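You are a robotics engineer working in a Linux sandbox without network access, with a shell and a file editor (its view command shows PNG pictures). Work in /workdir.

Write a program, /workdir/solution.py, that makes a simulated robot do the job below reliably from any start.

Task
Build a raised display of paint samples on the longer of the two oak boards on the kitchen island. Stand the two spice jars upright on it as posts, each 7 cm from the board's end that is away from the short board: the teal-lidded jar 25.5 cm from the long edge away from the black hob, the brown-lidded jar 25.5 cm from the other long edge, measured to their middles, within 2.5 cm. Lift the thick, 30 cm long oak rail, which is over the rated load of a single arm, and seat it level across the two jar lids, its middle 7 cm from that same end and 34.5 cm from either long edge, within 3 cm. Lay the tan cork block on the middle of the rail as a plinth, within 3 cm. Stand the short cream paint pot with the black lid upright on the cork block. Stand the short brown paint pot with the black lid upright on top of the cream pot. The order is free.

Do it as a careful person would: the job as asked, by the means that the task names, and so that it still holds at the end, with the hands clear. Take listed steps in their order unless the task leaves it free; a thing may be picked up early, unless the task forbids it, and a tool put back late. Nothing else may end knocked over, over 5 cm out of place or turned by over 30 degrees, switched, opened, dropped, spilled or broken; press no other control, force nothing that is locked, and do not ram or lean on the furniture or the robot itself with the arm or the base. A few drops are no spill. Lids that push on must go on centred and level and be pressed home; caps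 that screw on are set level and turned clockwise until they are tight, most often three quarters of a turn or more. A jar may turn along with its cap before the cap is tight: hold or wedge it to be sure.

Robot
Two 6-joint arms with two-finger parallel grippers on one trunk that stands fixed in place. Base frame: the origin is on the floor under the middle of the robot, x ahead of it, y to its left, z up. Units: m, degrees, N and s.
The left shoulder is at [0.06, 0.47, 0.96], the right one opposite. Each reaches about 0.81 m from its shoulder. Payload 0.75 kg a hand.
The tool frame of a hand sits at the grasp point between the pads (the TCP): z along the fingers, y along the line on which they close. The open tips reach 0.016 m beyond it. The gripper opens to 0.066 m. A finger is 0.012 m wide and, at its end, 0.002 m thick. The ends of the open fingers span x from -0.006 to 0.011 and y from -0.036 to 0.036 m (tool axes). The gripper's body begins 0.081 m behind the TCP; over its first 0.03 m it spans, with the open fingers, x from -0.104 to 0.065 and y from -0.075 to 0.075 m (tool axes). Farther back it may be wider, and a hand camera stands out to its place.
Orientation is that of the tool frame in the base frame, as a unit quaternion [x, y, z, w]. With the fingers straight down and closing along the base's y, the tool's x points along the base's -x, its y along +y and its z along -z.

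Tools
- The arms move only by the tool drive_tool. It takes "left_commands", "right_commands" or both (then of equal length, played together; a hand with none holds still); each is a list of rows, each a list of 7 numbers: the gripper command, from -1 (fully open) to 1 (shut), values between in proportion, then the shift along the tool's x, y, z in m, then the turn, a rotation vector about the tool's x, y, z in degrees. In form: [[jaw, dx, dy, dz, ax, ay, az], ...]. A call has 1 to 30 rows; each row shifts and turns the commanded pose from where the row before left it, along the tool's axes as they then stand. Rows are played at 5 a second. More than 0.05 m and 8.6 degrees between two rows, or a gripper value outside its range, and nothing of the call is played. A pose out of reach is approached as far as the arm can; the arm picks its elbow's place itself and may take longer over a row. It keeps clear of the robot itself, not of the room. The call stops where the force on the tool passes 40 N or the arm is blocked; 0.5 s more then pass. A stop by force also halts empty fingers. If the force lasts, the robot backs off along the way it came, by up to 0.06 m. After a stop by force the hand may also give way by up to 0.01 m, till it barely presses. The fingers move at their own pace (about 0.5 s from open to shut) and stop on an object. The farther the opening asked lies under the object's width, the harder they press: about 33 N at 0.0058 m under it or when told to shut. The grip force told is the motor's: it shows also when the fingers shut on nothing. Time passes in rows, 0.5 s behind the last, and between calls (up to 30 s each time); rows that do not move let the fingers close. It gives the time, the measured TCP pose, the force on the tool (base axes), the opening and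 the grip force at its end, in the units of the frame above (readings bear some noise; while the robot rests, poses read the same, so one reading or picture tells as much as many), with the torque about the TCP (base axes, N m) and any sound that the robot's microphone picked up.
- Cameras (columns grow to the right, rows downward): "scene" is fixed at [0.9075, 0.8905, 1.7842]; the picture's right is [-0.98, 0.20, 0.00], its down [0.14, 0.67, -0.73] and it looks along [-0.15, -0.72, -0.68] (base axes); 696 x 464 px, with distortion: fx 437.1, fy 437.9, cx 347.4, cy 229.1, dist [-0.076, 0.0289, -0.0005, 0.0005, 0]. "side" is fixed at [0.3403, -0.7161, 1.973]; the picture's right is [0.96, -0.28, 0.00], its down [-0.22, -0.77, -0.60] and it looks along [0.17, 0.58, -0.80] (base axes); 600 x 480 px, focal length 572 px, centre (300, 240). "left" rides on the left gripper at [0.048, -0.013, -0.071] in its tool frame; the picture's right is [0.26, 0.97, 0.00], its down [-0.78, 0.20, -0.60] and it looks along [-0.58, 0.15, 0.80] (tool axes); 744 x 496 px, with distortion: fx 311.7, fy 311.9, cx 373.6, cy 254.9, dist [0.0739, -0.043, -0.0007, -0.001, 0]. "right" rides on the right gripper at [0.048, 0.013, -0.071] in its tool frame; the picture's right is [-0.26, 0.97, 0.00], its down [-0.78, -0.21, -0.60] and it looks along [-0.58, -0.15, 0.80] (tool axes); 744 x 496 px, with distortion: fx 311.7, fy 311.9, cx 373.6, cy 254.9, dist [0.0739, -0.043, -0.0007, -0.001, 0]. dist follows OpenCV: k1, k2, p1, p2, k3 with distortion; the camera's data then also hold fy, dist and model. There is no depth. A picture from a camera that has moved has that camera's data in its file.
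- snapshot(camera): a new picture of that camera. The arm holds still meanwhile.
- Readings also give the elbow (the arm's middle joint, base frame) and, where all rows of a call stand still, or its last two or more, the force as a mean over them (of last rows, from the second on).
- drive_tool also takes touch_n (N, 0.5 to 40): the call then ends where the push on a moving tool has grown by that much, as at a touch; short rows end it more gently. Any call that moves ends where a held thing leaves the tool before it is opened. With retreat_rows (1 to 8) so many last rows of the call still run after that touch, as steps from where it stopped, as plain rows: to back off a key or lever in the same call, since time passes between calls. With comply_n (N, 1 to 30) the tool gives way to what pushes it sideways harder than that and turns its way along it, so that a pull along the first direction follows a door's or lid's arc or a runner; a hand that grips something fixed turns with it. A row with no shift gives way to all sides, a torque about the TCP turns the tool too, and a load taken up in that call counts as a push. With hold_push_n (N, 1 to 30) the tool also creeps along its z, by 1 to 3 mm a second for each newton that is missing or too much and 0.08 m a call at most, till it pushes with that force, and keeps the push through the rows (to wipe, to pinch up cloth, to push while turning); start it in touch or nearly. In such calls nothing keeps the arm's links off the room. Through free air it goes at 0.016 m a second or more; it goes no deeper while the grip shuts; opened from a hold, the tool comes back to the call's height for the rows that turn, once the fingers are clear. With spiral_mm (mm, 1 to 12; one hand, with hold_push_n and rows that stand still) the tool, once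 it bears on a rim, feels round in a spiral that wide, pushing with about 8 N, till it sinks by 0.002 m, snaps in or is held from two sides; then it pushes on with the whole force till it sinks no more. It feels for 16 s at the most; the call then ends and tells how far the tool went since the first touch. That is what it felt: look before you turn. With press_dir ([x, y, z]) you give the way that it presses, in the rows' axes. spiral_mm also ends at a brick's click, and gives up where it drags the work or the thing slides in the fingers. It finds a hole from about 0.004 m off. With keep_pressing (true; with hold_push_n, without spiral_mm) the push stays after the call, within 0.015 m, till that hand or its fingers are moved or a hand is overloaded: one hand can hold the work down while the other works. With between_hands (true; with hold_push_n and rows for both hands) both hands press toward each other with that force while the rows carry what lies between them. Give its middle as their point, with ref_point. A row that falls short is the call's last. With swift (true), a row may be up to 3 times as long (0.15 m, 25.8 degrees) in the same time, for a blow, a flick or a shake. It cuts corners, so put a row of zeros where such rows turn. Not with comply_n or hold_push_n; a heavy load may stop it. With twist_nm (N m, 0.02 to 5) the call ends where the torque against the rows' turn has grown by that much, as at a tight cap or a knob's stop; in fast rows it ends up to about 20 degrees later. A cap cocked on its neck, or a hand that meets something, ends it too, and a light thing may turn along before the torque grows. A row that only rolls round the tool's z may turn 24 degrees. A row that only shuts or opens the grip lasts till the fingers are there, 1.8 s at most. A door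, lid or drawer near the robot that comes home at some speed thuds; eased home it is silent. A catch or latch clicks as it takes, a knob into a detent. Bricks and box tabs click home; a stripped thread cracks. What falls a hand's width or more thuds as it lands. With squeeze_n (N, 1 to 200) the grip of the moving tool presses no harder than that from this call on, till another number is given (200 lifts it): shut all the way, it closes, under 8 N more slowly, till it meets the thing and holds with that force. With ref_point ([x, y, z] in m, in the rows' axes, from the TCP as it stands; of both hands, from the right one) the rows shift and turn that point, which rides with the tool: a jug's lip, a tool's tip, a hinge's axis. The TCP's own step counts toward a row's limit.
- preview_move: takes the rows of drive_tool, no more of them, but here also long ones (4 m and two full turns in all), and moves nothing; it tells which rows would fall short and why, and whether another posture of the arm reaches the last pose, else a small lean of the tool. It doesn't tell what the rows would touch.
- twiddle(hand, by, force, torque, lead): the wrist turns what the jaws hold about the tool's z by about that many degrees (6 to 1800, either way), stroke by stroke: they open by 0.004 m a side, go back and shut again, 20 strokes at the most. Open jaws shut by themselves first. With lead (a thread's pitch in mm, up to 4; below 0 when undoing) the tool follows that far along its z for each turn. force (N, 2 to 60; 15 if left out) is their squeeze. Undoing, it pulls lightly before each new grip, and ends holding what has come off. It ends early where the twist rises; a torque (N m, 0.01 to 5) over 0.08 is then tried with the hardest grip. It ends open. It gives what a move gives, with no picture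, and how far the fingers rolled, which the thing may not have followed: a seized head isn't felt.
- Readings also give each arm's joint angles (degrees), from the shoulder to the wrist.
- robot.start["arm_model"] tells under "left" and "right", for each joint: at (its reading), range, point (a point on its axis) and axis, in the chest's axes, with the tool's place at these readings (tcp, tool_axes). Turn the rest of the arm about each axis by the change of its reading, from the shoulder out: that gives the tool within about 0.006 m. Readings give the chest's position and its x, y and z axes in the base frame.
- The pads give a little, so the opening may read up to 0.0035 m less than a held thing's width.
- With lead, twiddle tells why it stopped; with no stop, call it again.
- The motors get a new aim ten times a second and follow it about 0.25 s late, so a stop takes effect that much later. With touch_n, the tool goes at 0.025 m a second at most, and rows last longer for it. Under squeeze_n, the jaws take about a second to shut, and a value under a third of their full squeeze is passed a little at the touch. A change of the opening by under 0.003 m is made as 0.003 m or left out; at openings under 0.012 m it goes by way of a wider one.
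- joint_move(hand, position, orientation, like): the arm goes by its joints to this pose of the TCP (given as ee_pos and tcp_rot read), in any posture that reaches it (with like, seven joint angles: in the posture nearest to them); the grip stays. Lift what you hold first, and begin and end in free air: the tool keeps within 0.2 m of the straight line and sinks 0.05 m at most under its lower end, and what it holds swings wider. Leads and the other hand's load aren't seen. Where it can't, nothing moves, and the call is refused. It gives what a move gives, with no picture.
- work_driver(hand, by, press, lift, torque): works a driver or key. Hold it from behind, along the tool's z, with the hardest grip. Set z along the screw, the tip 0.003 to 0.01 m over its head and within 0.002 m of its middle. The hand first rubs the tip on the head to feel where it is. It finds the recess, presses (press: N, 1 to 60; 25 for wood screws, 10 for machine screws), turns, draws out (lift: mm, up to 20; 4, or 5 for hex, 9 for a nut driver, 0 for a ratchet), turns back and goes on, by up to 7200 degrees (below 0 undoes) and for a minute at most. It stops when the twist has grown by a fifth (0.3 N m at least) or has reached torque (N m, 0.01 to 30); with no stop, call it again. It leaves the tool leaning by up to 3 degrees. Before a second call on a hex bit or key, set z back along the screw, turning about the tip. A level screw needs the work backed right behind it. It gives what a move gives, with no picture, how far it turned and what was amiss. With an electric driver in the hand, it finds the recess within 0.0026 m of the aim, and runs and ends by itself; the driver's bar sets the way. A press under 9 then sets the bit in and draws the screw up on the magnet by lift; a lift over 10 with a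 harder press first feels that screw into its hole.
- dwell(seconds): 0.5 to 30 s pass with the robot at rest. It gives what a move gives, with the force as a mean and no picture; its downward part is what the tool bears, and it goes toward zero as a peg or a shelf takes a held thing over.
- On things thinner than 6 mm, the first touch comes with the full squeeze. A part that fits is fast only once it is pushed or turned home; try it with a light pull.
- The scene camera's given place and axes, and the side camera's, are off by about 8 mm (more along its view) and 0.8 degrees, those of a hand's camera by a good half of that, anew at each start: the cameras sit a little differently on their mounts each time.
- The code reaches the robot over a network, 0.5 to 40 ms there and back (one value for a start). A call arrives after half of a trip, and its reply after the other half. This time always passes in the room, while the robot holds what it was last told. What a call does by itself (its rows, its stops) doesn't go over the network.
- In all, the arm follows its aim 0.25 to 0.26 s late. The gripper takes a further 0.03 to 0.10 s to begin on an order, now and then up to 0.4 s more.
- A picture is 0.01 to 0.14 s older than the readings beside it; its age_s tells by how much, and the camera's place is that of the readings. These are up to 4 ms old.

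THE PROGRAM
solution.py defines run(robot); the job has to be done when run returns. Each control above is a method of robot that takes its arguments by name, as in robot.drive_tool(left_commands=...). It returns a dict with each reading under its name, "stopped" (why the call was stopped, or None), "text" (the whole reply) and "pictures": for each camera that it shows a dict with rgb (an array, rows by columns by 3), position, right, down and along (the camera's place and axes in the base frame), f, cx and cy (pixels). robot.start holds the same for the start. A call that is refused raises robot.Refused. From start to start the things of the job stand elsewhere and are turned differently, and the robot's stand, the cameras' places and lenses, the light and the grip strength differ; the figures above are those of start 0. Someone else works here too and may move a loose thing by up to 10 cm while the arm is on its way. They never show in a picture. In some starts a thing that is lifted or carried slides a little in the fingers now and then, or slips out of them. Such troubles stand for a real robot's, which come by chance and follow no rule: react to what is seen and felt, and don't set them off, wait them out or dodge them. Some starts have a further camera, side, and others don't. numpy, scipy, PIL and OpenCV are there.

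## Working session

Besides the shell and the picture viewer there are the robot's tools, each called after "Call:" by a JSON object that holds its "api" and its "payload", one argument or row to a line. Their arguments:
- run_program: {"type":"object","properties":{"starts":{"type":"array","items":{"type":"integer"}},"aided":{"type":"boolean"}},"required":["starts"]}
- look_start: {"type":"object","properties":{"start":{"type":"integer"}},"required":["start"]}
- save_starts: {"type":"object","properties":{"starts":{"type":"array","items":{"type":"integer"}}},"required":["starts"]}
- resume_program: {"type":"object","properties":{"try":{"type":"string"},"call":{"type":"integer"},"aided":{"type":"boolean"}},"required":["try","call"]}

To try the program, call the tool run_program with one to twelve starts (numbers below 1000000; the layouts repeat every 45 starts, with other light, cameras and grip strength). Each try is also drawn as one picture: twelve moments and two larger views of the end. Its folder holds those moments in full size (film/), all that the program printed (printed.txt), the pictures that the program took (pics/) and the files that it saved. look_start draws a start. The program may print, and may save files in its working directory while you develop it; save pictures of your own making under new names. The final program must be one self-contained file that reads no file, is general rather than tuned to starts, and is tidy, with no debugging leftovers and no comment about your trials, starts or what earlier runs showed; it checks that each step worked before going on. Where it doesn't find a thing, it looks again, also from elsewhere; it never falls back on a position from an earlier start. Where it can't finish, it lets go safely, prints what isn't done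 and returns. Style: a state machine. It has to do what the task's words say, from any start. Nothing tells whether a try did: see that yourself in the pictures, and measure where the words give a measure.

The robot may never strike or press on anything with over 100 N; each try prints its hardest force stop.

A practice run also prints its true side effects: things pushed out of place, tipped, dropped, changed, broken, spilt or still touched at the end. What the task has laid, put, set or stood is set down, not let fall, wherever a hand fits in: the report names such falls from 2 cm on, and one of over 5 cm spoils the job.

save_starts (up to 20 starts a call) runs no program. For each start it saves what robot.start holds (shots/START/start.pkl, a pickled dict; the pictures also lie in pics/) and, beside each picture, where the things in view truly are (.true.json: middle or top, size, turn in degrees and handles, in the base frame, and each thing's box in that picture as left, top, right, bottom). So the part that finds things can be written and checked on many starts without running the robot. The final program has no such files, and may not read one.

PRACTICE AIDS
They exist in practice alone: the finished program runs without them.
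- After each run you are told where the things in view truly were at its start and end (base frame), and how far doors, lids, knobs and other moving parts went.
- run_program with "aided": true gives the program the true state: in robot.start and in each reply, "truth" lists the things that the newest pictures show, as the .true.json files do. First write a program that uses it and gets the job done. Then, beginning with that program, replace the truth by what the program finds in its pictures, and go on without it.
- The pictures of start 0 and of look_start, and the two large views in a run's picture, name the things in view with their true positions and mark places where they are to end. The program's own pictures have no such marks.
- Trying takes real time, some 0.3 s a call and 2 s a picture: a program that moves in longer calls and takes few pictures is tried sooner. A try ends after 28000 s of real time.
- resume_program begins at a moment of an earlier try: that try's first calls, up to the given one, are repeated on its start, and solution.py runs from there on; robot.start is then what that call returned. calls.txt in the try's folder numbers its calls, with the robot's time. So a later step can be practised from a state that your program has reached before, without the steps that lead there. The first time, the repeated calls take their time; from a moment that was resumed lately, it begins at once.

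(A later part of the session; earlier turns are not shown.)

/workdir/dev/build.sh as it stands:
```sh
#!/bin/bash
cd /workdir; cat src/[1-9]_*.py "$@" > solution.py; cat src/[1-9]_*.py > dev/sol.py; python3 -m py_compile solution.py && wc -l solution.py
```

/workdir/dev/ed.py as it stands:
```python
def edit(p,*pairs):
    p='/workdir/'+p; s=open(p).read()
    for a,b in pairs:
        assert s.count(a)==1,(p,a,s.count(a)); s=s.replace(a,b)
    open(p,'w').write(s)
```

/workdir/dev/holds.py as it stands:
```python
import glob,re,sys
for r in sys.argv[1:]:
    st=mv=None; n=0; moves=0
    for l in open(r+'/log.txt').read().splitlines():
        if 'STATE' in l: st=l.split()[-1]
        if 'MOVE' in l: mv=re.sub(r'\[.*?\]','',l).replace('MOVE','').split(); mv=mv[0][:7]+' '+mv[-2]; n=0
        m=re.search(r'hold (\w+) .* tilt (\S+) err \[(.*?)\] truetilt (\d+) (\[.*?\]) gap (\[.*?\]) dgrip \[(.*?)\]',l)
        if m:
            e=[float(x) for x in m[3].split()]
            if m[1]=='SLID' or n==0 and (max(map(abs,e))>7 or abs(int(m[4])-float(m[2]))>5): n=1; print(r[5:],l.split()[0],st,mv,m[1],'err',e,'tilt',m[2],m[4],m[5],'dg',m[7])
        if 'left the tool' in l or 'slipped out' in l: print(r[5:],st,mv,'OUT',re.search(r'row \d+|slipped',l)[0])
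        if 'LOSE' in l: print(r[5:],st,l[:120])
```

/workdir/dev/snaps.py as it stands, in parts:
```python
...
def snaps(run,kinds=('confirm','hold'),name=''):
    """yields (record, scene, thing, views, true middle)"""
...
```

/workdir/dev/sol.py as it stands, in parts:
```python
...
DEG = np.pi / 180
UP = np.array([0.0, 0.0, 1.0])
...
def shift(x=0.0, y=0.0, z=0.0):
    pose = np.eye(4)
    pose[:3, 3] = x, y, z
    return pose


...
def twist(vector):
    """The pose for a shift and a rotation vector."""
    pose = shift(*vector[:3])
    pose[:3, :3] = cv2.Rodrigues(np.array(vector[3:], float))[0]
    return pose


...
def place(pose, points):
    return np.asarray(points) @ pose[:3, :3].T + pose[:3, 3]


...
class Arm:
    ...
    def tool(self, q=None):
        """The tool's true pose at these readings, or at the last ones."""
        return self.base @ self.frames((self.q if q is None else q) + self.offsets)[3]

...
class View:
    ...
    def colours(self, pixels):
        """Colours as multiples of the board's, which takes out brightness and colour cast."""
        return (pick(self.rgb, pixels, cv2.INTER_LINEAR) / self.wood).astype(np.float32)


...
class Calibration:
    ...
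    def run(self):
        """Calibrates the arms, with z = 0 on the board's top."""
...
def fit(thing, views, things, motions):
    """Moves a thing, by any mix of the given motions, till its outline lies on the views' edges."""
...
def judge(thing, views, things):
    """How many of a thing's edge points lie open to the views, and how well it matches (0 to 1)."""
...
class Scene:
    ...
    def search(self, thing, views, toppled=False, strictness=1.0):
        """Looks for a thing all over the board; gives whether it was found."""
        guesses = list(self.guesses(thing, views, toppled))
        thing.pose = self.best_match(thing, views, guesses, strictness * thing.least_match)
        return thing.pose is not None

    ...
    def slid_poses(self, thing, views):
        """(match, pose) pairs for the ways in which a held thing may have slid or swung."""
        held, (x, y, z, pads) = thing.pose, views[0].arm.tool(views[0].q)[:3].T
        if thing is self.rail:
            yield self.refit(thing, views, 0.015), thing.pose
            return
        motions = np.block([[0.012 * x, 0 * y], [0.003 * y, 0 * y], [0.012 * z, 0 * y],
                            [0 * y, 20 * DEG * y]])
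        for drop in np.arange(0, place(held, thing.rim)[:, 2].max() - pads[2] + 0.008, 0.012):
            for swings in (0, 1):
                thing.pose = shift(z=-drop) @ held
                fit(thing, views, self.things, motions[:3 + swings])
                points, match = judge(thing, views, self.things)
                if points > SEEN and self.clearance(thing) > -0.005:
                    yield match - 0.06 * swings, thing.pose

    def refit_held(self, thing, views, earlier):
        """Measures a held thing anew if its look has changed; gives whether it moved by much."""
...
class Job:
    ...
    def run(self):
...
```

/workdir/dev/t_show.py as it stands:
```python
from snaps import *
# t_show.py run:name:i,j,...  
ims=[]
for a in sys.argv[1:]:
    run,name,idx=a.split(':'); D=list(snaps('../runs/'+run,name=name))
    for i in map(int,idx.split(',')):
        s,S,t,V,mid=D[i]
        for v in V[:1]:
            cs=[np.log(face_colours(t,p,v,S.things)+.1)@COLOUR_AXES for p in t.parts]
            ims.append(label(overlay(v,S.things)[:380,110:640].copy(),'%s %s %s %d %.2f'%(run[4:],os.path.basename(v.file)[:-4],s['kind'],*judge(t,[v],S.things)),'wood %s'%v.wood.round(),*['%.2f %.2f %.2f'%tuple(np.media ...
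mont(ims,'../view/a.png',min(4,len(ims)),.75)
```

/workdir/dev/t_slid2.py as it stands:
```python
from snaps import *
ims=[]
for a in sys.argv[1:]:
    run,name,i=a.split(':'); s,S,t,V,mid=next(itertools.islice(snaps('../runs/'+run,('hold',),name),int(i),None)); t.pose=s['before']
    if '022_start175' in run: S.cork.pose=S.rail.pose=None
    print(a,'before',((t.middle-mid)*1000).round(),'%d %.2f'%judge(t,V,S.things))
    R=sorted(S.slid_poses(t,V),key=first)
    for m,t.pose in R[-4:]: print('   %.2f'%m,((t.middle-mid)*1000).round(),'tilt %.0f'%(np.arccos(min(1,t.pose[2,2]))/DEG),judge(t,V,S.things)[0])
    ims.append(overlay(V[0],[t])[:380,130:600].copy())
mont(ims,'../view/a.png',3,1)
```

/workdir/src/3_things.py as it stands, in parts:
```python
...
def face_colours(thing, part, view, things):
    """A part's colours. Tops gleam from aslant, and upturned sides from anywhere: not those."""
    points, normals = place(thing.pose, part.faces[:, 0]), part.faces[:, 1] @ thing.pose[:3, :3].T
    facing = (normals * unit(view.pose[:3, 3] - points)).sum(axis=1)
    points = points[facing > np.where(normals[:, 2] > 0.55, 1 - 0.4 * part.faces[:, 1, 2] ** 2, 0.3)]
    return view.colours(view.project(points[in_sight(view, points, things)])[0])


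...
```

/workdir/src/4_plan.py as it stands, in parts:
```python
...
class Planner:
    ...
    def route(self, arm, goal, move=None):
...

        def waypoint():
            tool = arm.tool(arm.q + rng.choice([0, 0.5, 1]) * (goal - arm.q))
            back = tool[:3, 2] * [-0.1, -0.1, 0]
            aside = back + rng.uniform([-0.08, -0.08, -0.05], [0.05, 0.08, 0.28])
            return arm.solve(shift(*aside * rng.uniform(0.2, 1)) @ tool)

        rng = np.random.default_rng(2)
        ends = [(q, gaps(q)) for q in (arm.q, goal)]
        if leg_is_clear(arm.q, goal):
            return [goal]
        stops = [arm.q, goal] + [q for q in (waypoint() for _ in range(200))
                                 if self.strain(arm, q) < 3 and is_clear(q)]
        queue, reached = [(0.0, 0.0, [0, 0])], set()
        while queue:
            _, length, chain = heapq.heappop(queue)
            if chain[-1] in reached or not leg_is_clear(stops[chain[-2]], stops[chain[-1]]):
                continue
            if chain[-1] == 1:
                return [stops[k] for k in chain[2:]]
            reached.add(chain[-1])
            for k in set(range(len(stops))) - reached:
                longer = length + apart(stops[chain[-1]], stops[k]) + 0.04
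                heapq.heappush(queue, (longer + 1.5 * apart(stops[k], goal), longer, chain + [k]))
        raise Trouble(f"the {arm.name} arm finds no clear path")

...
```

```bash
cd /workdir/dev; sed -i "s/if '175' in run/if '022_start175' in run/" t_slid2.py; sed -i 's/or int(m\[4\])>5/or abs(int(m[4])-float(m[2]))>5/' holds.py; OMP_NUM_THREADS=1 python3 t_slid2.py 023_start112:cork:1 023_start112:cork:2 023_start112:cork:3; grep -E "(confirm|hold).*rail" ../runs/023_start187/log.txt | cut -c1-160; python3 holds.py ../runs/023_* | grep -v LOSE
```

```text
023_start112:cork:1 before [-3. -1. 13.] 42 0.29
   0.18 [ 4. -1. 16.] tilt 13 30
   0.35 [13.  4.  6.] tilt 10 44
   0.36 [-8. -2.  8.] tilt 9 36
   0.36 [10.  3. 10.] tilt 9 47
023_start112:cork:2 before [ 2. -4. 12.] 43 0.34
   0.34 [-10.  -5.  -4.] tilt 18 53
   0.35 [22. -3. -6.] tilt 15 82
   0.36 [ 4. -1.  8.] tilt 18 45
   0.43 [-4. -3.  8.] tilt 16 59
023_start112:cork:3 before [ 3. -7. 13.] 45 0.23
   0.21 [  9. -11.  10.] tilt 30 47
   0.30 [ 8. -6. 10.] tilt 40 32
   0.32 [-1. -5. 20.] tilt 30 40
   0.33 [-6. -4. 20.] tilt 46 78
[135 199s]   confirm True rail [221.8   2.1 110. ] yaw 90 tilt 0.0 err [ 0.5 -0.3  0. ] truetilt 0 (64, 0.9)
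[140 203s]   confirm True rail [220.8   1.6 110. ] yaw 90 tilt 0.0 err [-0.5 -0.8  0. ] truetilt 0 (64, 0.94)
[144 208s]   confirm True rail [221.7   1.7 110. ] yaw 90 tilt 0.0 err [ 0.4 -0.7  0. ] truetilt 0 (59, 0.87)
[153 215s]   hold ok rail [222.8   1.6 130.9] yaw 90 tilt 0.1 err [-0.5 -0.8  0.9] truetilt 1 [36.0, 0.79] gap [0.0406, 0.0406] dgrip [ 0.3  0.2 -0.9] [ 2.3 -1.
[157 221s]   hold ok rail [ 60.3   0.1 127.2] yaw 89 tilt 0.5 err [-2.2 -1.3  1.1] truetilt 1 [40.0, 0.65] gap [0.0406, 0.0405] dgrip [ 0.4 -0.1 -1.2] [ 0.2 -3.
[162 224s]   hold ok rail [ 60.5  -1.  114.6] yaw 89 tilt 0.3 err [-2.7 -1.4  3.6] truetilt 1 [43.0, 0.58] gap [0.0406, 0.0401] dgrip [-0.1 -0.  -3. ] [ 0.1 -1.
[170 236s]   confirm True rail [ 57.7  -2.2 103. ] yaw 88 tilt 0.0 err [-7.6 -1.6  0. ] truetilt 0 (64, 0.78)
[332 486s]   confirm True rail [ 65.  -2. 103.] yaw 92 tilt 0.0 err [-0.3 -1.4  0. ] truetilt 0 (381, 0.87)
ns/023_start112 [112 carry brown-l p60 SLID err [-0.3, 1.2, -3.7] tilt 0.2 1 [46.0, 0.8] dg  7.9 11.4 24.8
ns/023_start112 [196 carry cork p35 ok err [-0.2, -3.2, 12.6] tilt 9.3 18 [44.0, 0.28] dg -2.1  2.  -0.2
ns/023_start112 [205 carry cork p35 SLID err [-0.0, 1.3, -0.4] tilt 6.2 7 [53.0, 0.74] dg  7.8  0.9 12.5
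ns/023_start175 [193 lift cork p60 SLID err [-1.2, 0.9, 1.0] tilt 1.6 2 [57.0, 0.82] dg  0.8  0.8 12.8
ns/023_start175 [280 carry cream p35 SLID err [-0.7, 0.5, -0.8] tilt 19.5 20 [72.0, 0.83] dg -0.5 -9.7 23.4
ns/023_start179 [224 set_down cork p35 ok err [1.9, 4.3, 5.5] tilt 0.5 7 [20.0, 0.2] dg  0.1  0.2 -0. 
```

View /workdir/view/a.png

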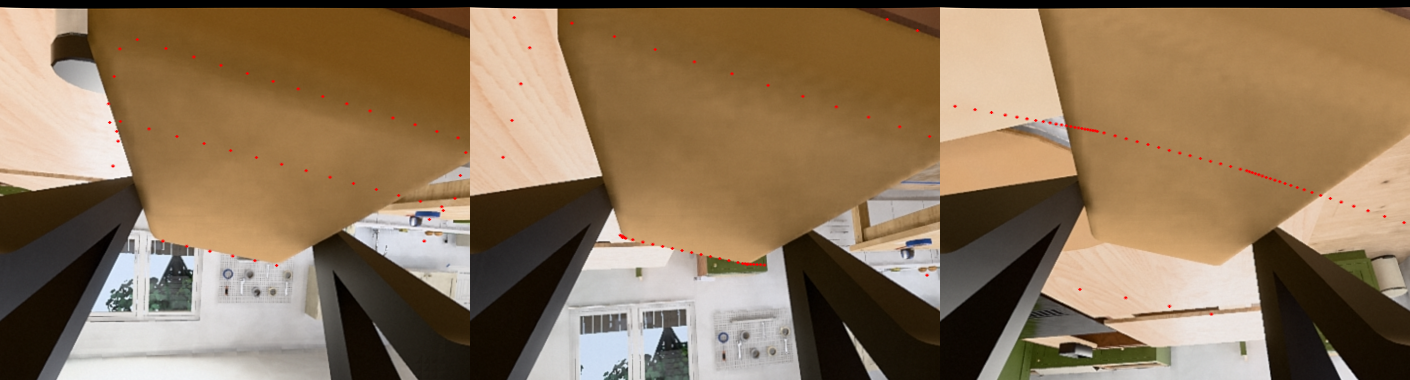

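```bash
cd /workdir; cat > dev/t_holds.py <<'E'
from snaps import *
import sol
from multiprocessing import Pool
sol.looks_the_same=lambda *a: False
def one(run):
    out=[]; n=0; T=0
    for s,S,t,V,mid in snaps(run,('hold',)):
        if mid is None or t is S.rail or ('022_start175' in run and 'cream' in t.name): continue
        t.pose=s['before']; e=(t.middle-mid)*1000
        if np.allclose(s['before'],s['after']) and norm(e)<8: continue
        t0=time.process_time(); r=S.refit_held(t,V,V); T+=time.process_time()-t0; n+=1
        if r or norm(e)>8: out.append('%s %s %s %s %s %s %.2f'%(run[8:],os.path.basename(V[0].file)[:3],t.name[:7],e.round(),r,((t.middle-mid)*1000).round(),judge(t,V,S.things)[1]))
    return out,n,T
with Pool(2) as P: R=P.map(one,sys.argv[1:],1)
for o,n,T in R:
    for l in o: print(l)
print(sum(r[1] for r in R),'refits',sum(r[2] for r in R)/sum(r[1] for r in R),'s each')
E
python3 - <<'E'
import sys; sys.path.insert(0,'dev')
from ed import edit
edit('src/3_things.py',('''        motions = np.block([[0.012 * x, 0 * y], [0.003 * y, 0 * y], [0.012 * z, 0 * y],
                            [0 * y, 20 * DEG * y]])
        for drop in np.arange(0, place(held, thing.rim)[:, 2].max() - pads[2] + 0.008, 0.012):
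            for swings in (0, 1):
                thing.pose = shift(z=-drop) @ held
                fit(thing, views, self.things, motions[:3 + swings])
''','''        step, middle, down = min(0.012, thing.height / 5), thing.middle, y[2] * y - UP
        motions = np.block([[step * x, 0 * y], [0.003 * y, 0 * y], [step * z, 0 * y],
                            [0 * y, 10 * DEG * y]])
        for drop in np.arange(0, place(held, thing.rim)[:, 2].max() - pads[2] + 0.01, step):
            for swings, angle in ((0, 0), (1, 0), (1, -14 * DEG), (1, 14 * DEG)):
                thing.pose = twist(np.r_[middle + drop * down, angle * y]) @ shift(*-middle) @ held
                fit(thing, views, self.things, motions[:3 + swings])
'''))
E
bash dev/build.sh dev/hook.py dev/tail.py; cd dev; grep -n "import" cache.py | head; OMP_NUM_THREADS=1 timeout 560 python3 t_holds.py ../runs/019_* ../runs/022_* ../runs/023_*
```

```text
1761 solution.py
1:from offl import *
019_start100 130 brown-l [ 7.  9. 22.] True [-0.  1.  0.] 0.79
019_start112 218 cork bl [-1.  2. 13.] True [-1.  2. -0.] 0.79
019_start112 220 cork bl [-2. -4. 13.] True [-2.  3. -0.] 0.75
019_start112 225 cork bl [-2. -7. 11.] True [-5. -6. -2.] 0.74
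019_start90 140 brown-l [ 2.  3. 14.] True [ 1.  4. -3.] 0.89
019_start91 126 brown-l [ 2.  2. 14.] True [ 0.  3. -0.] 0.92
022_start179 132 brown-l [-2. -0. 18.] True [ 2.  0. -2.] 0.87
023_start112 131 brown-l [ 8. 12. 20.] True [-0.  1. -5.] 0.80
023_start112 224 cork bl [-3. -1. 13.] True [-1.  0.  1.] 0.81
023_start112 228 cork bl [ 2. -4. 12.] True [-2. -0.  0.] 0.82
023_start112 231 cork bl [ 3. -7. 13.] False [ 3. -2. 13.] 0.22
023_start112 234 cork bl [ 4. -3. 12.] True [-2.  1.  1.] 0.81
023_start175 223 cork bl [-1.  2. 14.] True [-1.  1.  1.] 0.83
023_start175 316 cream p [ 0.  1. 25.] True [-1.  1. -1.] 0.84
023_start179 255 cork bl [2. 4. 6.] True [2. 0. 1.] 0.81
80 refits 0.4197033696125002 s each
```

```bash
cd /workdir; python3 - <<'E'
import glob,re
for r in sorted(glob.glob('runs/023_*')):
    for l in open(r+'/log.txt'):
        m=re.search(r'hold (\w+) (.*?) \[(.*?)\] yaw',l)
        if m:
            x,y,z=map(float,m[3].split())
            if x<38 or abs(y)>312: print(r[9:],m[2],x,y,z)
E
```

```text
start166 cork block 128.3 314.3 133.3
start166 cork block 37.7 66.4 247.0
start175 brown pot 31.8 -272.2 82.2
start175 brown pot -0.8 -236.6 150.0
start179 brown pot 21.7 -56.6 246.0
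start185 cork block 20.8 169.9 217.8
start185 cork block 34.2 89.6 193.0
start185 brown pot 21.3 -52.2 247.5
start189 brown pot 27.1 -50.1 244.5
start94 cork block 25.8 239.7 78.1
start94 cork block 18.6 182.8 222.0
start94 cork block 15.9 84.3 202.9
```

```bash
cd /workdir; python3 - <<'E'
import sys; sys.path.insert(0,'dev')
from ed import edit
edit('src/4_plan.py',('''        def waypoint():
''','''        def toll(q):
            """What a stop costs; more if a thing that slipped out there might leave the board."""
            x, y = arm.tool(q)[:2, 3]
            return 0.04 + (4 * max(0, 0.07 - x, abs(y) - 0.28) if move else 0)

        def waypoint():
'''),
('''        queue, reached = [(0.0, 0.0, [0, 0])], set()
''','''        queue, reached, tolls = [(0.0, 0.0, [0, 0])], set(), [toll(q) for q in stops]
'''),
('stops[k]) + 0.04','stops[k]) + tolls[k]'))
E
bash dev/build.sh dev/hook.py dev/tail.py; cd dev; export OMP_NUM_THREADS=1; (python3 t_plan.py $(seq 0 22) > /tmp/a.txt & python3 t_plan.py $(seq 23 44) > /tmp/b.txt; wait); cat /tmp/a.txt /tmp/b.txt | wc -l; grep -hE "TROUBLE|PARK" /tmp/a.txt /tmp/b.txt | cut -c1-260; cat /tmp/a.txt /tmp/b.txt | grep -oE " [0-9]+s " | sort -n | tail -1
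```

```text
1766 solution.py
45
0 [0.34 0.04] [0.11 0.16] 13s teal 0.1 l p60 y-29 e98 12| brow 0.0 r p60 y50 e84 11| crea PARK 0.2 l p50 y-11 e106 12| rail 2.4 l p5 y-95 e62 r p10 y85 e66 31| cork 0.7 l p35 y-90 e78 33| crea 0.0 l p40 y-51 e80 23| brow 0.1 r p30 y55 e63 12|
8 [0.34 0.04] [0.1  0.14] 12s crea PARK 0.8 l p40 y-86 e86 24| teal 0.0 l p60 y-44 e99 31| brow 0.0 r p60 y50 e84 11| rail 2.4 l p5 y-95 e62 r p10 y85 e66 13| cork 0.7 l p35 y-90 e78 33| crea 0.0 l p40 y-51 e80 23| brow 0.1 r p30 y55 e63 12|
 13s 
```

Call:
{"api": "run_program", "payload": {
  "starts": [191,194,196,197,199,203,204,207,209,212,215,218],
  "aided": true
}}

```text
start 191: the program ran to its end; ended at 542 s after 355 calls; force stops 0; side effects: none; picture: runs/024_start191/film.png
truly, at the start (base frame, m): spice jar middle [0.39, 0.25, 0.954], turned 180.0 degrees; long oak board top [0.884, 0.05, 0.904], turned 180.0 degrees; spice jar middle [0.39, -0.17, 0.954], turned 180.0 degrees; oak plinth rail middle [0.57, 0.04, 1.034], turned -90.0 degrees; cork sanding block middle [0.4, 0.34, 0.918], turned 180.0 degrees; cream touch-up paint pot middle [0.512, 0.334, 0.928], turned 77.0 degrees; brown touch-up paint pot middle [0.41, -0.26, 0.928], turned 180.0 degrees; lid middle [0.39, 0.25, 0.998], turned 180.0 degrees; lid middle [0.39, -0.17, 0.998], turned 180.0 degrees; white cable drum middle [0.57, 0.04, 0.959], turned 180.0 degrees
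truly, at the end (base frame, m): spice jar middle [0.413, 0.128, 0.954], turned 170.0 degrees; long oak board top [0.884, 0.05, 0.904], turned -180.0 degrees; spice jar middle [0.411, -0.051, 0.954], turned 174.0 degrees; oak plinth rail middle [0.413, 0.041, 1.027], turned -89.0 degrees; cork sanding block middle [0.411, 0.033, 1.061], turned 89.0 degrees; cream touch-up paint pot middle [0.413, 0.035, 1.099], turned 73.0 degrees; brown touch-up paint pot middle [0.411, 0.035, 1.147], turned -126.0 degrees; lid middle [0.413, 0.128, 0.998], turned 170.0 degrees; lid middle [0.411, -0.051, 0.998], turned 174.0 degrees
The display is built.

start 194: the program ran to its end; ended at 532 s after 377 calls; force stops 0; side effects: none; picture: runs/024_start194/film.png
truly, at the start (base frame, m): spice jar middle [0.39, 0.25, 0.954], turned 180.0 degrees; long oak board top [0.884, 0.05, 0.904], turned 180.0 degrees; spice jar middle [0.39, -0.17, 0.954], turned 180.0 degrees; oak plinth rail middle [0.57, 0.04, 1.034], turned -90.0 degrees; cork sanding block middle [0.4, 0.34, 0.918], turned 180.0 degrees; cream touch-up paint pot middle [0.568, 0.318, 0.928], turned -50.0 degrees; brown touch-up paint pot middle [0.41, -0.26, 0.928], turned 180.0 degrees; lid middle [0.39, 0.25, 0.998], turned 180.0 degrees; lid middle [0.39, -0.17, 0.998], turned 180.0 degrees; white cable drum middle [0.57, 0.04, 0.959], turned -180.0 degrees
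truly, at the end (base frame, m): spice jar middle [0.412, 0.128, 0.954], turned 169.0 degrees; long oak board top [0.884, 0.05, 0.904], turned 180.0 degrees; spice jar middle [0.412, -0.053, 0.954], turned 172.0 degrees; oak plinth rail middle [0.411, 0.039, 1.027], turned -89.0 degrees; cork sanding block middle [0.412, 0.039, 1.061], turned 91.0 degrees; cream touch-up paint pot middle [0.411, 0.041, 1.099], turned -100.0 degrees; brown touch-up paint pot middle [0.41, 0.04, 1.147], turned -175.0 degrees; lid middle [0.412, 0.128, 0.998], turned 169.0 degrees; lid middle [0.412, -0.053, 0.998], turned 172.0 degrees
The display is built.

start 196: the program ran to its end; ended at 490 s after 344 calls; force stops 0; side effects: none; picture: runs/024_start196/film.png
truly, at the start (base frame, m): spice jar middle [0.39, 0.25, 0.954], turned -180.0 degrees; long oak board top [0.884, 0.05, 0.904], turned -180.0 degrees; spice jar middle [0.39, -0.17, 0.954], turned -180.0 degrees; oak plinth rail middle [0.57, 0.04, 1.034], turned -90.0 degrees; cork sanding block middle [0.4, 0.34, 0.918], turned -180.0 degrees; cream touch-up paint pot middle [0.642, 0.326, 0.928], turned 91.0 degrees; brown touch-up paint pot middle [0.41, -0.26, 0.928], turned -180.0 degrees; lid middle [0.39, 0.25, 0.998], turned 180.0 degrees; lid middle [0.39, -0.17, 0.998], turned 180.0 degrees; white cable drum middle [0.57, 0.04, 0.959], turned 180.0 degrees
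truly, at the end (base frame, m): spice jar middle [0.413, 0.127, 0.954], turned 170.0 degrees; long oak board top [0.884, 0.05, 0.904], turned 180.0 degrees; spice jar middle [0.411, -0.052, 0.954], turned 173.0 degrees; oak plinth rail middle [0.413, 0.038, 1.027], turned -91.0 degrees; cork sanding block middle [0.414, 0.038, 1.061], turned 89.0 degrees; cream touch-up paint pot middle [0.413, 0.042, 1.099], turned 54.0 degrees; brown touch-up paint pot middle [0.414, 0.04, 1.147], turned -142.0 degrees; lid middle [0.413, 0.127, 0.998], turned 170.0 degrees; lid middle [0.411, -0.052, 0.998], turned 173.0 degrees
truly, parts that move: right island door turns from 0 (shut) to 100 (open) degrees: 0 at the start, 0 to 0 on the way, 0 at the end
The display is built.

start 197: the program ran to its end; ended at 481 s after 344 calls; force stops 0; side effects: none; picture: runs/024_start197/film.png
truly, at the start (base frame, m): spice jar middle [0.39, 0.3, 0.954], turned 180.0 degrees; long oak board top [0.884, 0.1, 0.904], turned 180.0 degrees; spice jar middle [0.39, -0.12, 0.954], turned 180.0 degrees; oak plinth rail middle [0.57, 0.09, 1.034], turned -90.0 degrees; cork sanding block middle [0.4, 0.39, 0.918], turned 180.0 degrees; cream touch-up paint pot middle [0.541, 0.274, 0.928], turned -130.0 degrees; brown touch-up paint pot middle [0.41, -0.21, 0.928], turned 180.0 degrees; lid middle [0.39, 0.3, 0.998], turned 180.0 degrees; lid middle [0.39, -0.12, 0.998], turned 180.0 degrees; white cable drum middle [0.57, 0.09, 0.959], turned -180.0 degrees
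truly, at the end (base frame, m): spice jar middle [0.414, 0.177, 0.954], turned 167.0 degrees; long oak board top [0.884, 0.1, 0.904], turned 180.0 degrees; spice jar middle [0.412, -0.003, 0.954], turned 171.0 degrees; oak plinth rail middle [0.413, 0.089, 1.027], turned -89.0 degrees; cork sanding block middle [0.413, 0.088, 1.061], turned 89.0 degrees; cream touch-up paint pot middle [0.413, 0.089, 1.099], turned -111.0 degrees; brown touch-up paint pot middle [0.414, 0.091, 1.147], turned -174.0 degrees; lid middle [0.414, 0.177, 0.998], turned 167.0 degrees
The display is built.

start 199: the program ran to its end; ended at 497 s after 341 calls; force stops 0; side effects: none; picture: runs/024_start199/film.png
truly, at the start (base frame, m): spice jar middle [0.39, 0.25, 0.954], turned 180.0 degrees; long oak board top [0.884, 0.05, 0.904], turned 180.0 degrees; spice jar middle [0.39, -0.17, 0.954], turned 180.0 degrees; oak plinth rail middle [0.57, 0.04, 1.034], turned -90.0 degrees; cork sanding block middle [0.4, 0.34, 0.918], turned 180.0 degrees; cream touch-up paint pot middle [0.583, 0.288, 0.928], turned 99.0 degrees; brown touch-up paint pot middle [0.41, -0.26, 0.928], turned 180.0 degrees; lid middle [0.39, 0.25, 0.998], turned 180.0 degrees; lid middle [0.39, -0.17, 0.998], turned 180.0 degrees; white cable drum middle [0.57, 0.04, 0.959], turned 180.0 degrees
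truly, at the end (base frame, m): spice jar middle [0.414, 0.126, 0.954], turned 170.0 degrees; long oak board top [0.884, 0.05, 0.904], turned -180.0 degrees; spice jar middle [0.411, -0.051, 0.954], turned 172.0 degrees; oak plinth rail middle [0.415, 0.037, 1.027], turned -90.0 degrees; cork sanding block middle [0.415, 0.039, 1.061], turned 90.0 degrees; cream touch-up paint pot middle [0.413, 0.042, 1.099], turned 68.0 degrees; brown touch-up paint pot middle [0.412, 0.04, 1.147], turned -125.0 degrees; lid middle [0.414, 0.126, 0.998], turned 170.0 degrees; lid middle [0.411, -0.051, 0.998], turned 172.0 degrees
truly, parts that move: right island door turns from 0 (shut) to 100 (open) degrees: 0 at the start, 0 to 0 on the way, 0 at the end
The display is built.

start 203: the program ran to its end; ended at 536 s after 387 calls; force stops 0; side effects: none; picture: runs/024_start203/film.png
truly, at the start (base frame, m): spice jar middle [0.39, 0.25, 0.954], turned 180.0 degrees; long oak board top [0.884, 0.05, 0.904], turned 180.0 degrees; spice jar middle [0.39, -0.17, 0.954], turned 180.0 degrees; oak plinth rail middle [0.57, 0.04, 1.034], turned -90.0 degrees; cork sanding block middle [0.4, 0.34, 0.918], turned 180.0 degrees; cream touch-up paint pot middle [0.634, 0.268, 0.928], turned -171.0 degrees; brown touch-up paint pot middle [0.41, -0.26, 0.928], turned 180.0 degrees; lid middle [0.39, 0.25, 0.998], turned 180.0 degrees; lid middle [0.39, -0.17, 0.998], turned 180.0 degrees; white cable drum middle [0.57, 0.04, 0.959], turned -180.0 degrees
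truly, at the end (base frame, m): spice jar middle [0.412, 0.126, 0.954], turned 170.0 degrees; long oak board top [0.884, 0.05, 0.904], turned 180.0 degrees; spice jar middle [0.411, -0.052, 0.954], turned -157.0 degrees; oak plinth rail middle [0.413, 0.04, 1.027], turned -89.0 degrees; cork sanding block middle [0.417, 0.04, 1.061], turned 88.0 degrees; cream touch-up paint pot middle [0.418, 0.041, 1.099], turned 158.0 degrees; brown touch-up paint pot middle [0.418, 0.04, 1.147], turned -160.0 degrees; lid middle [0.412, 0.126, 0.998], turned 170.0 degrees; lid middle [0.411, -0.052, 0.998], turned -157.0 degrees
truly, parts that move: right island door turns from 0 (shut) to 100 (open) degrees: 0 at the start, 0 to 0 on the way, 0 at the end
The display is built.

start 204: the program ran to its end; ended at 543 s after 363 calls; force stops 0; side effects: none; picture: runs/024_start204/film.png
truly, at the start (base frame, m): spice jar middle [0.44, 0.25, 0.954], turned -180.0 degrees; long oak board top [0.934, 0.05, 0.904], turned -180.0 degrees; spice jar middle [0.44, -0.17, 0.954], turned -180.0 degrees; oak plinth rail middle [0.62, 0.04, 1.034], turned -90.0 degrees; cork sanding block middle [0.45, 0.34, 0.918], turned -180.0 degrees; cream touch-up paint pot middle [0.637, 0.324, 0.928], turned -135.0 degrees; brown touch-up paint pot middle [0.46, -0.26, 0.928], turned -180.0 degrees; lid middle [0.44, 0.25, 0.998], turned 180.0 degrees; lid middle [0.44, -0.17, 0.998], turned 180.0 degrees
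truly, at the end (base frame, m): spice jar middle [0.463, 0.126, 0.954], turned 172.0 degrees; long oak board top [0.934, 0.05, 0.904], turned -180.0 degrees; spice jar middle [0.462, -0.054, 0.954], turned -155.0 degrees; oak plinth rail middle [0.463, 0.037, 1.027], turned -89.0 degrees; cork sanding block middle [0.463, 0.035, 1.061], turned 90.0 degrees; cream touch-up paint pot middle [0.462, 0.04, 1.099], turned -137.0 degrees; brown touch-up paint pot middle [0.462, 0.04, 1.147], turned -140.0 degrees; lid middle [0.463, 0.126, 0.998], turned 172.0 degrees; lid middle [0.462, -0.054, 0.998], turned -155.0 degrees
The display is built.

start 207: the program ran to its end; ended at 494 s after 346 calls; force stops 0; side effects: none; picture: runs/024_start207/film.png
truly, at the start (base frame, m): spice jar middle [0.39, 0.25, 0.954], turned 180.0 degrees; long oak board top [0.884, 0.05, 0.904], turned 180.0 degrees; spice jar middle [0.39, -0.17, 0.954], turned 180.0 degrees; oak plinth rail middle [0.57, 0.04, 1.034], turned -90.0 degrees; cork sanding block middle [0.4, 0.34, 0.918], turned 180.0 degrees; cream touch-up paint pot middle [0.51, 0.228, 0.928], turned -29.0 degrees; brown touch-up paint pot middle [0.41, -0.26, 0.928], turned 180.0 degrees; lid middle [0.39, 0.25, 0.998], turned 180.0 degrees; lid middle [0.39, -0.17, 0.998], turned 180.0 degrees; white cable drum middle [0.57, 0.04, 0.959], turned -180.0 degrees
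truly, at the end (base frame, m): spice jar middle [0.414, 0.124, 0.954], turned 170.0 degrees; long oak board top [0.884, 0.05, 0.904], turned -180.0 degrees; spice jar middle [0.412, -0.052, 0.954], turned -157.0 degrees; oak plinth rail middle [0.413, 0.038, 1.027], turned -89.0 degrees; cork sanding block middle [0.414, 0.032, 1.061], turned 89.0 degrees; cream touch-up paint pot middle [0.413, 0.034, 1.099], turned -21.0 degrees; brown touch-up paint pot middle [0.414, 0.035, 1.147], turned -171.0 degrees; lid middle [0.414, 0.124, 0.998], turned 170.0 degrees; lid middle [0.412, -0.052, 0.998], turned -157.0 degrees
The display is built.

start 209: the program ran to its end; ended at 501 s after 336 calls; force stops 0; side effects: none; picture: runs/024_start209/film.png
truly, at the start (base frame, m): spice jar middle [0.39, 0.25, 0.954], turned 180.0 degrees; long oak board top [0.884, 0.05, 0.904], turned -180.0 degrees; spice jar middle [0.39, -0.17, 0.954], turned 180.0 degrees; oak plinth rail middle [0.57, 0.04, 1.034], turned -90.0 degrees; cork sanding block middle [0.4, 0.34, 0.918], turned -180.0 degrees; cream touch-up paint pot middle [0.587, 0.276, 0.928], turned 133.0 degrees; brown touch-up paint pot middle [0.41, -0.26, 0.928], turned -180.0 degrees; lid middle [0.39, 0.25, 0.998], turned 180.0 degrees; lid middle [0.39, -0.17, 0.998], turned 180.0 degrees; white cable drum middle [0.57, 0.04, 0.959], turned 180.0 degrees
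truly, at the end (base frame, m): spice jar middle [0.413, 0.126, 0.954], turned 170.0 degrees; long oak board top [0.884, 0.05, 0.904], turned 180.0 degrees; spice jar middle [0.412, -0.05, 0.954], turned 173.0 degrees; oak plinth rail middle [0.413, 0.039, 1.027], turned -91.0 degrees; cork sanding block middle [0.411, 0.034, 1.061], turned 89.0 degrees; cream touch-up paint pot middle [0.41, 0.034, 1.099], turned 117.0 degrees; brown touch-up paint pot middle [0.411, 0.032, 1.147], turned 175.0 degrees; lid middle [0.413, 0.126, 0.998], turned 170.0 degrees; lid middle [0.412, -0.05, 0.998], turned 173.0 degrees
truly, parts that move: right island door turns from 0 (shut) to 100 (open) degrees: 0 at the start, 0 to 0 on the way, 0 at the end
The display is built.

start 212: the program ran to its end; ended at 530 s after 359 calls; force stops 0; side effects: none; picture: runs/024_start212/film.png
truly, at the start (base frame, m): spice jar middle [0.44, 0.2, 0.954], turned 180.0 degrees; long oak board top [0.934, 0.0, 0.904], turned 180.0 degrees; spice jar middle [0.44, -0.22, 0.954], turned 180.0 degrees; oak plinth rail middle [0.62, -0.01, 1.034], turned -90.0 degrees; cork sanding block middle [0.45, 0.29, 0.918], turned 180.0 degrees; cream touch-up paint pot middle [0.543, 0.204, 0.928], turned -61.0 degrees; brown touch-up paint pot middle [0.46, -0.31, 0.928], turned 180.0 degrees; lid middle [0.44, 0.2, 0.998], turned 180.0 degrees; lid middle [0.44, -0.22, 0.998], turned 180.0 degrees
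truly, at the end (base frame, m): spice jar middle [0.465, 0.075, 0.954], turned 171.0 degrees; long oak board top [0.934, 0.0, 0.904], turned -180.0 degrees; spice jar middle [0.461, -0.1, 0.954], turned -156.0 degrees; oak plinth rail middle [0.465, -0.012, 1.027], turned -90.0 degrees; cork sanding block middle [0.466, -0.012, 1.061], turned 99.0 degrees; cream touch-up paint pot middle [0.467, -0.012, 1.099], turned -54.0 degrees; brown touch-up paint pot middle [0.466, -0.011, 1.147], turned -124.0 degrees; lid middle [0.461, -0.1, 0.998], turned -156.0 degrees; lid middle [0.465, 0.075, 0.998], turned 171.0 degrees
The display is built.

start 215: the program ran to its end; ended at 502 s after 347 calls; force stops 0; side effects: none; picture: runs/024_start215/film.png
truly, at the start (base frame, m): spice jar middle [0.39, 0.25, 0.954], turned 180.0 degrees; long oak board top [0.884, 0.05, 0.904], turned 180.0 degrees; spice jar middle [0.39, -0.17, 0.954], turned 180.0 degrees; oak plinth rail middle [0.57, 0.04, 1.034], turned -90.0 degrees; cork sanding block middle [0.4, 0.34, 0.918], turned 180.0 degrees; cream touch-up paint pot middle [0.581, 0.245, 0.928], turned 33.0 degrees; brown touch-up paint pot middle [0.41, -0.26, 0.928], turned 180.0 degrees; lid middle [0.39, 0.25, 0.998], turned 180.0 degrees; lid middle [0.39, -0.17, 0.998], turned 180.0 degrees; white cable drum middle [0.57, 0.04, 0.959], turned 180.0 degrees
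truly, at the end (base frame, m): spice jar middle [0.415, 0.125, 0.954], turned 170.0 degrees; long oak board top [0.884, 0.05, 0.904], turned 180.0 degrees; spice jar middle [0.412, -0.054, 0.954], turned 173.0 degrees; oak plinth rail middle [0.416, 0.039, 1.027], turned -91.0 degrees; cork sanding block middle [0.417, 0.037, 1.061], turned 90.0 degrees; cream touch-up paint pot middle [0.418, 0.039, 1.099], turned 21.0 degrees; brown touch-up paint pot middle [0.42, 0.04, 1.147], turned -171.0 degrees; lid middle [0.415, 0.125, 0.998], turned 170.0 degrees; lid middle [0.412, -0.054, 0.998], turned 173.0 degrees
truly, parts that move: right island door turns from 0 (shut) to 100 (open) degrees: 0 at the start, 0 to 0 on the way, 0 at the end
The display is built.

start 218: the program ran to its end; ended at 531 s after 367 calls; force stops 0; side effects: none; picture: runs/024_start218/film.png
truly, at the start (base frame, m): spice jar middle [0.44, 0.3, 0.954], turned 180.0 degrees; long oak board top [0.934, 0.1, 0.904], turned 180.0 degrees; spice jar middle [0.44, -0.12, 0.954], turned 180.0 degrees; oak plinth rail middle [0.62, 0.09, 1.034], turned -90.0 degrees; cork sanding block middle [0.45, 0.39, 0.918], turned 180.0 degrees; cream touch-up paint pot middle [0.604, 0.351, 0.928], turned -43.0 degrees; brown touch-up paint pot middle [0.46, -0.21, 0.928], turned 180.0 degrees; lid middle [0.44, 0.3, 0.998], turned 180.0 degrees; lid middle [0.44, -0.12, 0.998], turned 180.0 degrees; white cable drum middle [0.62, 0.09, 0.959], turned 180.0 degrees
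truly, at the end (base frame, m): spice jar middle [0.465, 0.175, 0.954], turned 167.0 degrees; long oak board top [0.934, 0.1, 0.904], turned 180.0 degrees; spice jar middle [0.462, -0.003, 0.954], turned 172.0 degrees; oak plinth rail middle [0.465, 0.087, 1.027], turned -91.0 degrees; cork sanding block middle [0.464, 0.086, 1.061], turned 90.0 degrees; cream touch-up paint pot middle [0.463, 0.089, 1.099], turned -78.0 degrees; brown touch-up paint pot middle [0.464, 0.087, 1.147], turned -174.0 degrees; lid middle [0.465, 0.175, 0.998], turned 167.0 degrees
truly, parts that move: right island door turns from 0 (shut) to 100 (open) degrees: 0 at the start, 0 to 0 on the way, 0 at the end
The display is built.
```

```bash
cd /workdir; cp -r src keep/src_024; python3 dev/holds.py runs/024_* | cut -c1-150; awk 'length>100{print FILENAME": "FNR": "$0}' src/*.py
```

```text
024_start191 grasp [229 343s]   LOSE cream pot [164.  295.1  -0.8] yaw 0 tilt 0.0 err [ 0.7 -1.3 -0.8] truetilt 0 (58, 0.12)
024_start194 [287 lift brown p30 SLID err [1.2, 1.0, -4.2] tilt 0.3 12 [46.0, 0.79] dg -1.  -0.  21.5
024_start203 [296 lift brown p30 SLID err [0.5, -1.5, 0.0] tilt 13.7 14 [66.0, 0.79] dg  2.4  3.9 16. 
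024_start204 [118 carry brown-l p50 SLID err [2.5, 1.6, 2.7] tilt 0.3 2 [41.0, 0.88] dg  7.   2.1 -1. 
024_start204 approach [187 275s]   LOSE cork block [ 50.2 302.1   0. ] yaw 0 tilt 0.0 err [-13.1  61.7  -0. ] truetilt 0 (84, 0.16)
024_start212 approach [228 332s]   LOSE cream pot [143.7 215.6  -0.8] yaw 0 tilt 0.0 err [-79.6  40.2  -0.8] truetilt 0 (80, 0.19)
024_start218 approach [235 342s]   LOSE cream pot [205.2 263.9  -0.8] yaw 0 tilt 0.0 err [-96.1   2.5  -0.8] truetilt 0 (63, 0.17)
src/3_things.py: 211:     points = points[facing > np.where(normals[:, 2] > 0.55, 1 - 0.4 * part.faces[:, 1, 2] ** 2, 0.3)]
```

```bash
cd /workdir; python3 - <<'E'
import sys; sys.path.insert(0,'dev')
from ed import edit
edit('src/3_things.py',('''    points = points[facing > np.where(normals[:, 2] > 0.55, 1 - 0.4 * part.faces[:, 1, 2] ** 2, 0.3)]
''','''    gleaming = (normals[:, 2] > 0.55) & ((facing < 0.6) | (part.faces[:, 1, 2] == 0))
    points = points[(facing > 0.3) & ~gleaming]
'''),
('''"""A part's colours. Tops gleam from aslant, and upturned sides from anywhere: not those."""''','''"""A part's colours, but not where it gleams: on tops seen aslant, and on upturned sides."""'''))
E
bash dev/build.sh dev/hook.py dev/tail.py; grep -E "cream" runs/024_start191/log.txt | cut -c1-140 | head -12; cd dev; OMP_NUM_THREADS=1 python3 t_show.py 024_start191:cream:0,1,2,4
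```

```text
1767 solution.py
[58 61s]   search {} cream pot [163.7 295.9  -0.8] yaw 0 tilt 0.0 err [ 0.4 -0.5 -0.8] truetilt 0 (847, 0.12)
[221 330s]   MOVE cream pot [ 62.8  -4.3 171. ] left p40 y13>-52
[225 339s]   confirm True cream pot [164.  295.1  -0.8] yaw 0 tilt 0.0 err [ 0.7 -1.3 -0.8] truetilt 0 (99, 0.82)
[229 343s]   LOSE cream pot [164.  295.1  -0.8] yaw 0 tilt 0.0 err [ 0.7 -1.3 -0.8] truetilt 0 (58, 0.12)
[229 343s]   confirm True cream pot lost (58, 0.12)
[241 371s]   search {'strictness': 1.4} cream pot [164.1 295.7  -0.8] yaw 0 tilt 0.0 err [ 0.8 -0.7 -0.8] truetilt 0 (76, 0.14)
[241 371s]   MOVE cream pot [ 62.8  -4.3 171. ] left p40 y-47>-52
[244 376s]   confirm True cream pot [163.7 295.2  -0.8] yaw 0 tilt 0.0 err [ 0.4 -1.2 -0.8] truetilt 0 (99, 0.88)
[249 382s]   confirm True cream pot [163.9 295.7  -0.8] yaw 0 tilt 0.0 err [ 0.6 -0.7 -0.8] truetilt 0 (96, 0.82)
[252 386s]   confirm True cream pot [163.9 295.6  -0.8] yaw 0 tilt 0.0 err [ 0.6 -0.8 -0.8] truetilt 0 (67, 0.92)
[259 393s]   hold ok cream pot [164.2 293.9  19.2] yaw 0 tilt 0.5 err [ 0.  -0.6 -0.8] truetilt 0 [36.0, 0.9] gap [0.0382] dgrip [-0. -0. -0
[262 397s]   hold ok cream pot [169.5 221.4  93.9] yaw -8 tilt 2.5 err [-0.  -1.3 -0.1] truetilt 3 [36.0, 0.9] gap [0.0382] dgrip [0. 0. 0.]
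```

View /workdir/view/a.png

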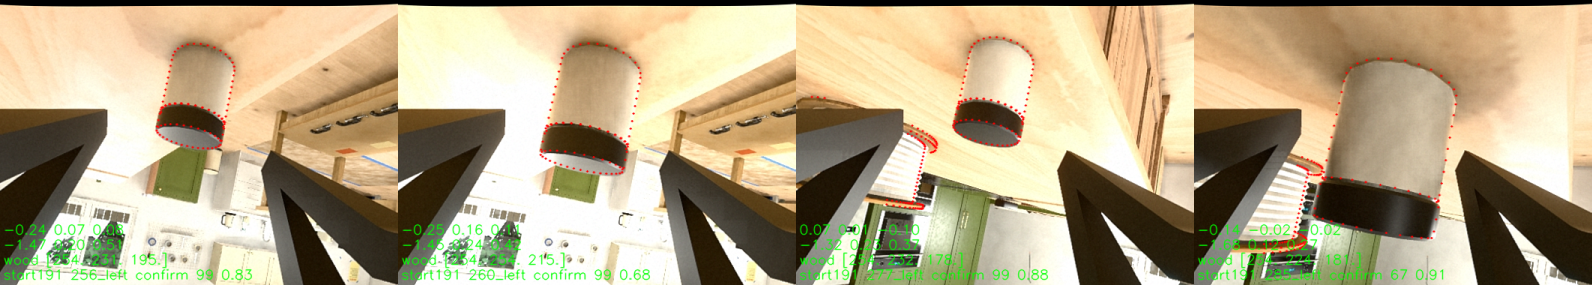

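```bash
cd /workdir; bash dev/build.sh; cp solution.py keep/final_025.py; awk 'length>100' solution.py | wc -l; grep -nE "truth|dbg|pickle|open\(|sleep|TEMP|TODO" solution.py; python3 -m pyflakes solution.py 2>&1 | head -3; python3 -c "
import random; random.seed(7); s=random.sample(range(2000,999999),24); print(s,[x%45 for x in s])"
```

```text
1681 solution.py
0
python3.13: No module named pyflakes
[341563, 995908, 160176, 416002, 684554, 52631, 77954, 863168, 563913, 100702, 385452, 613097, 62816, 955893, 534084, 227127, 41317, 92122, 456710, 440485, 75248, 254353, 97119, 579814] [13, 13, 21, 22, 14, 26, 14, 23, 18, 37, 27, 17, 41, 3, 24, 12, 7, 7, 5, 25, 8, 13, 9, 34]
```

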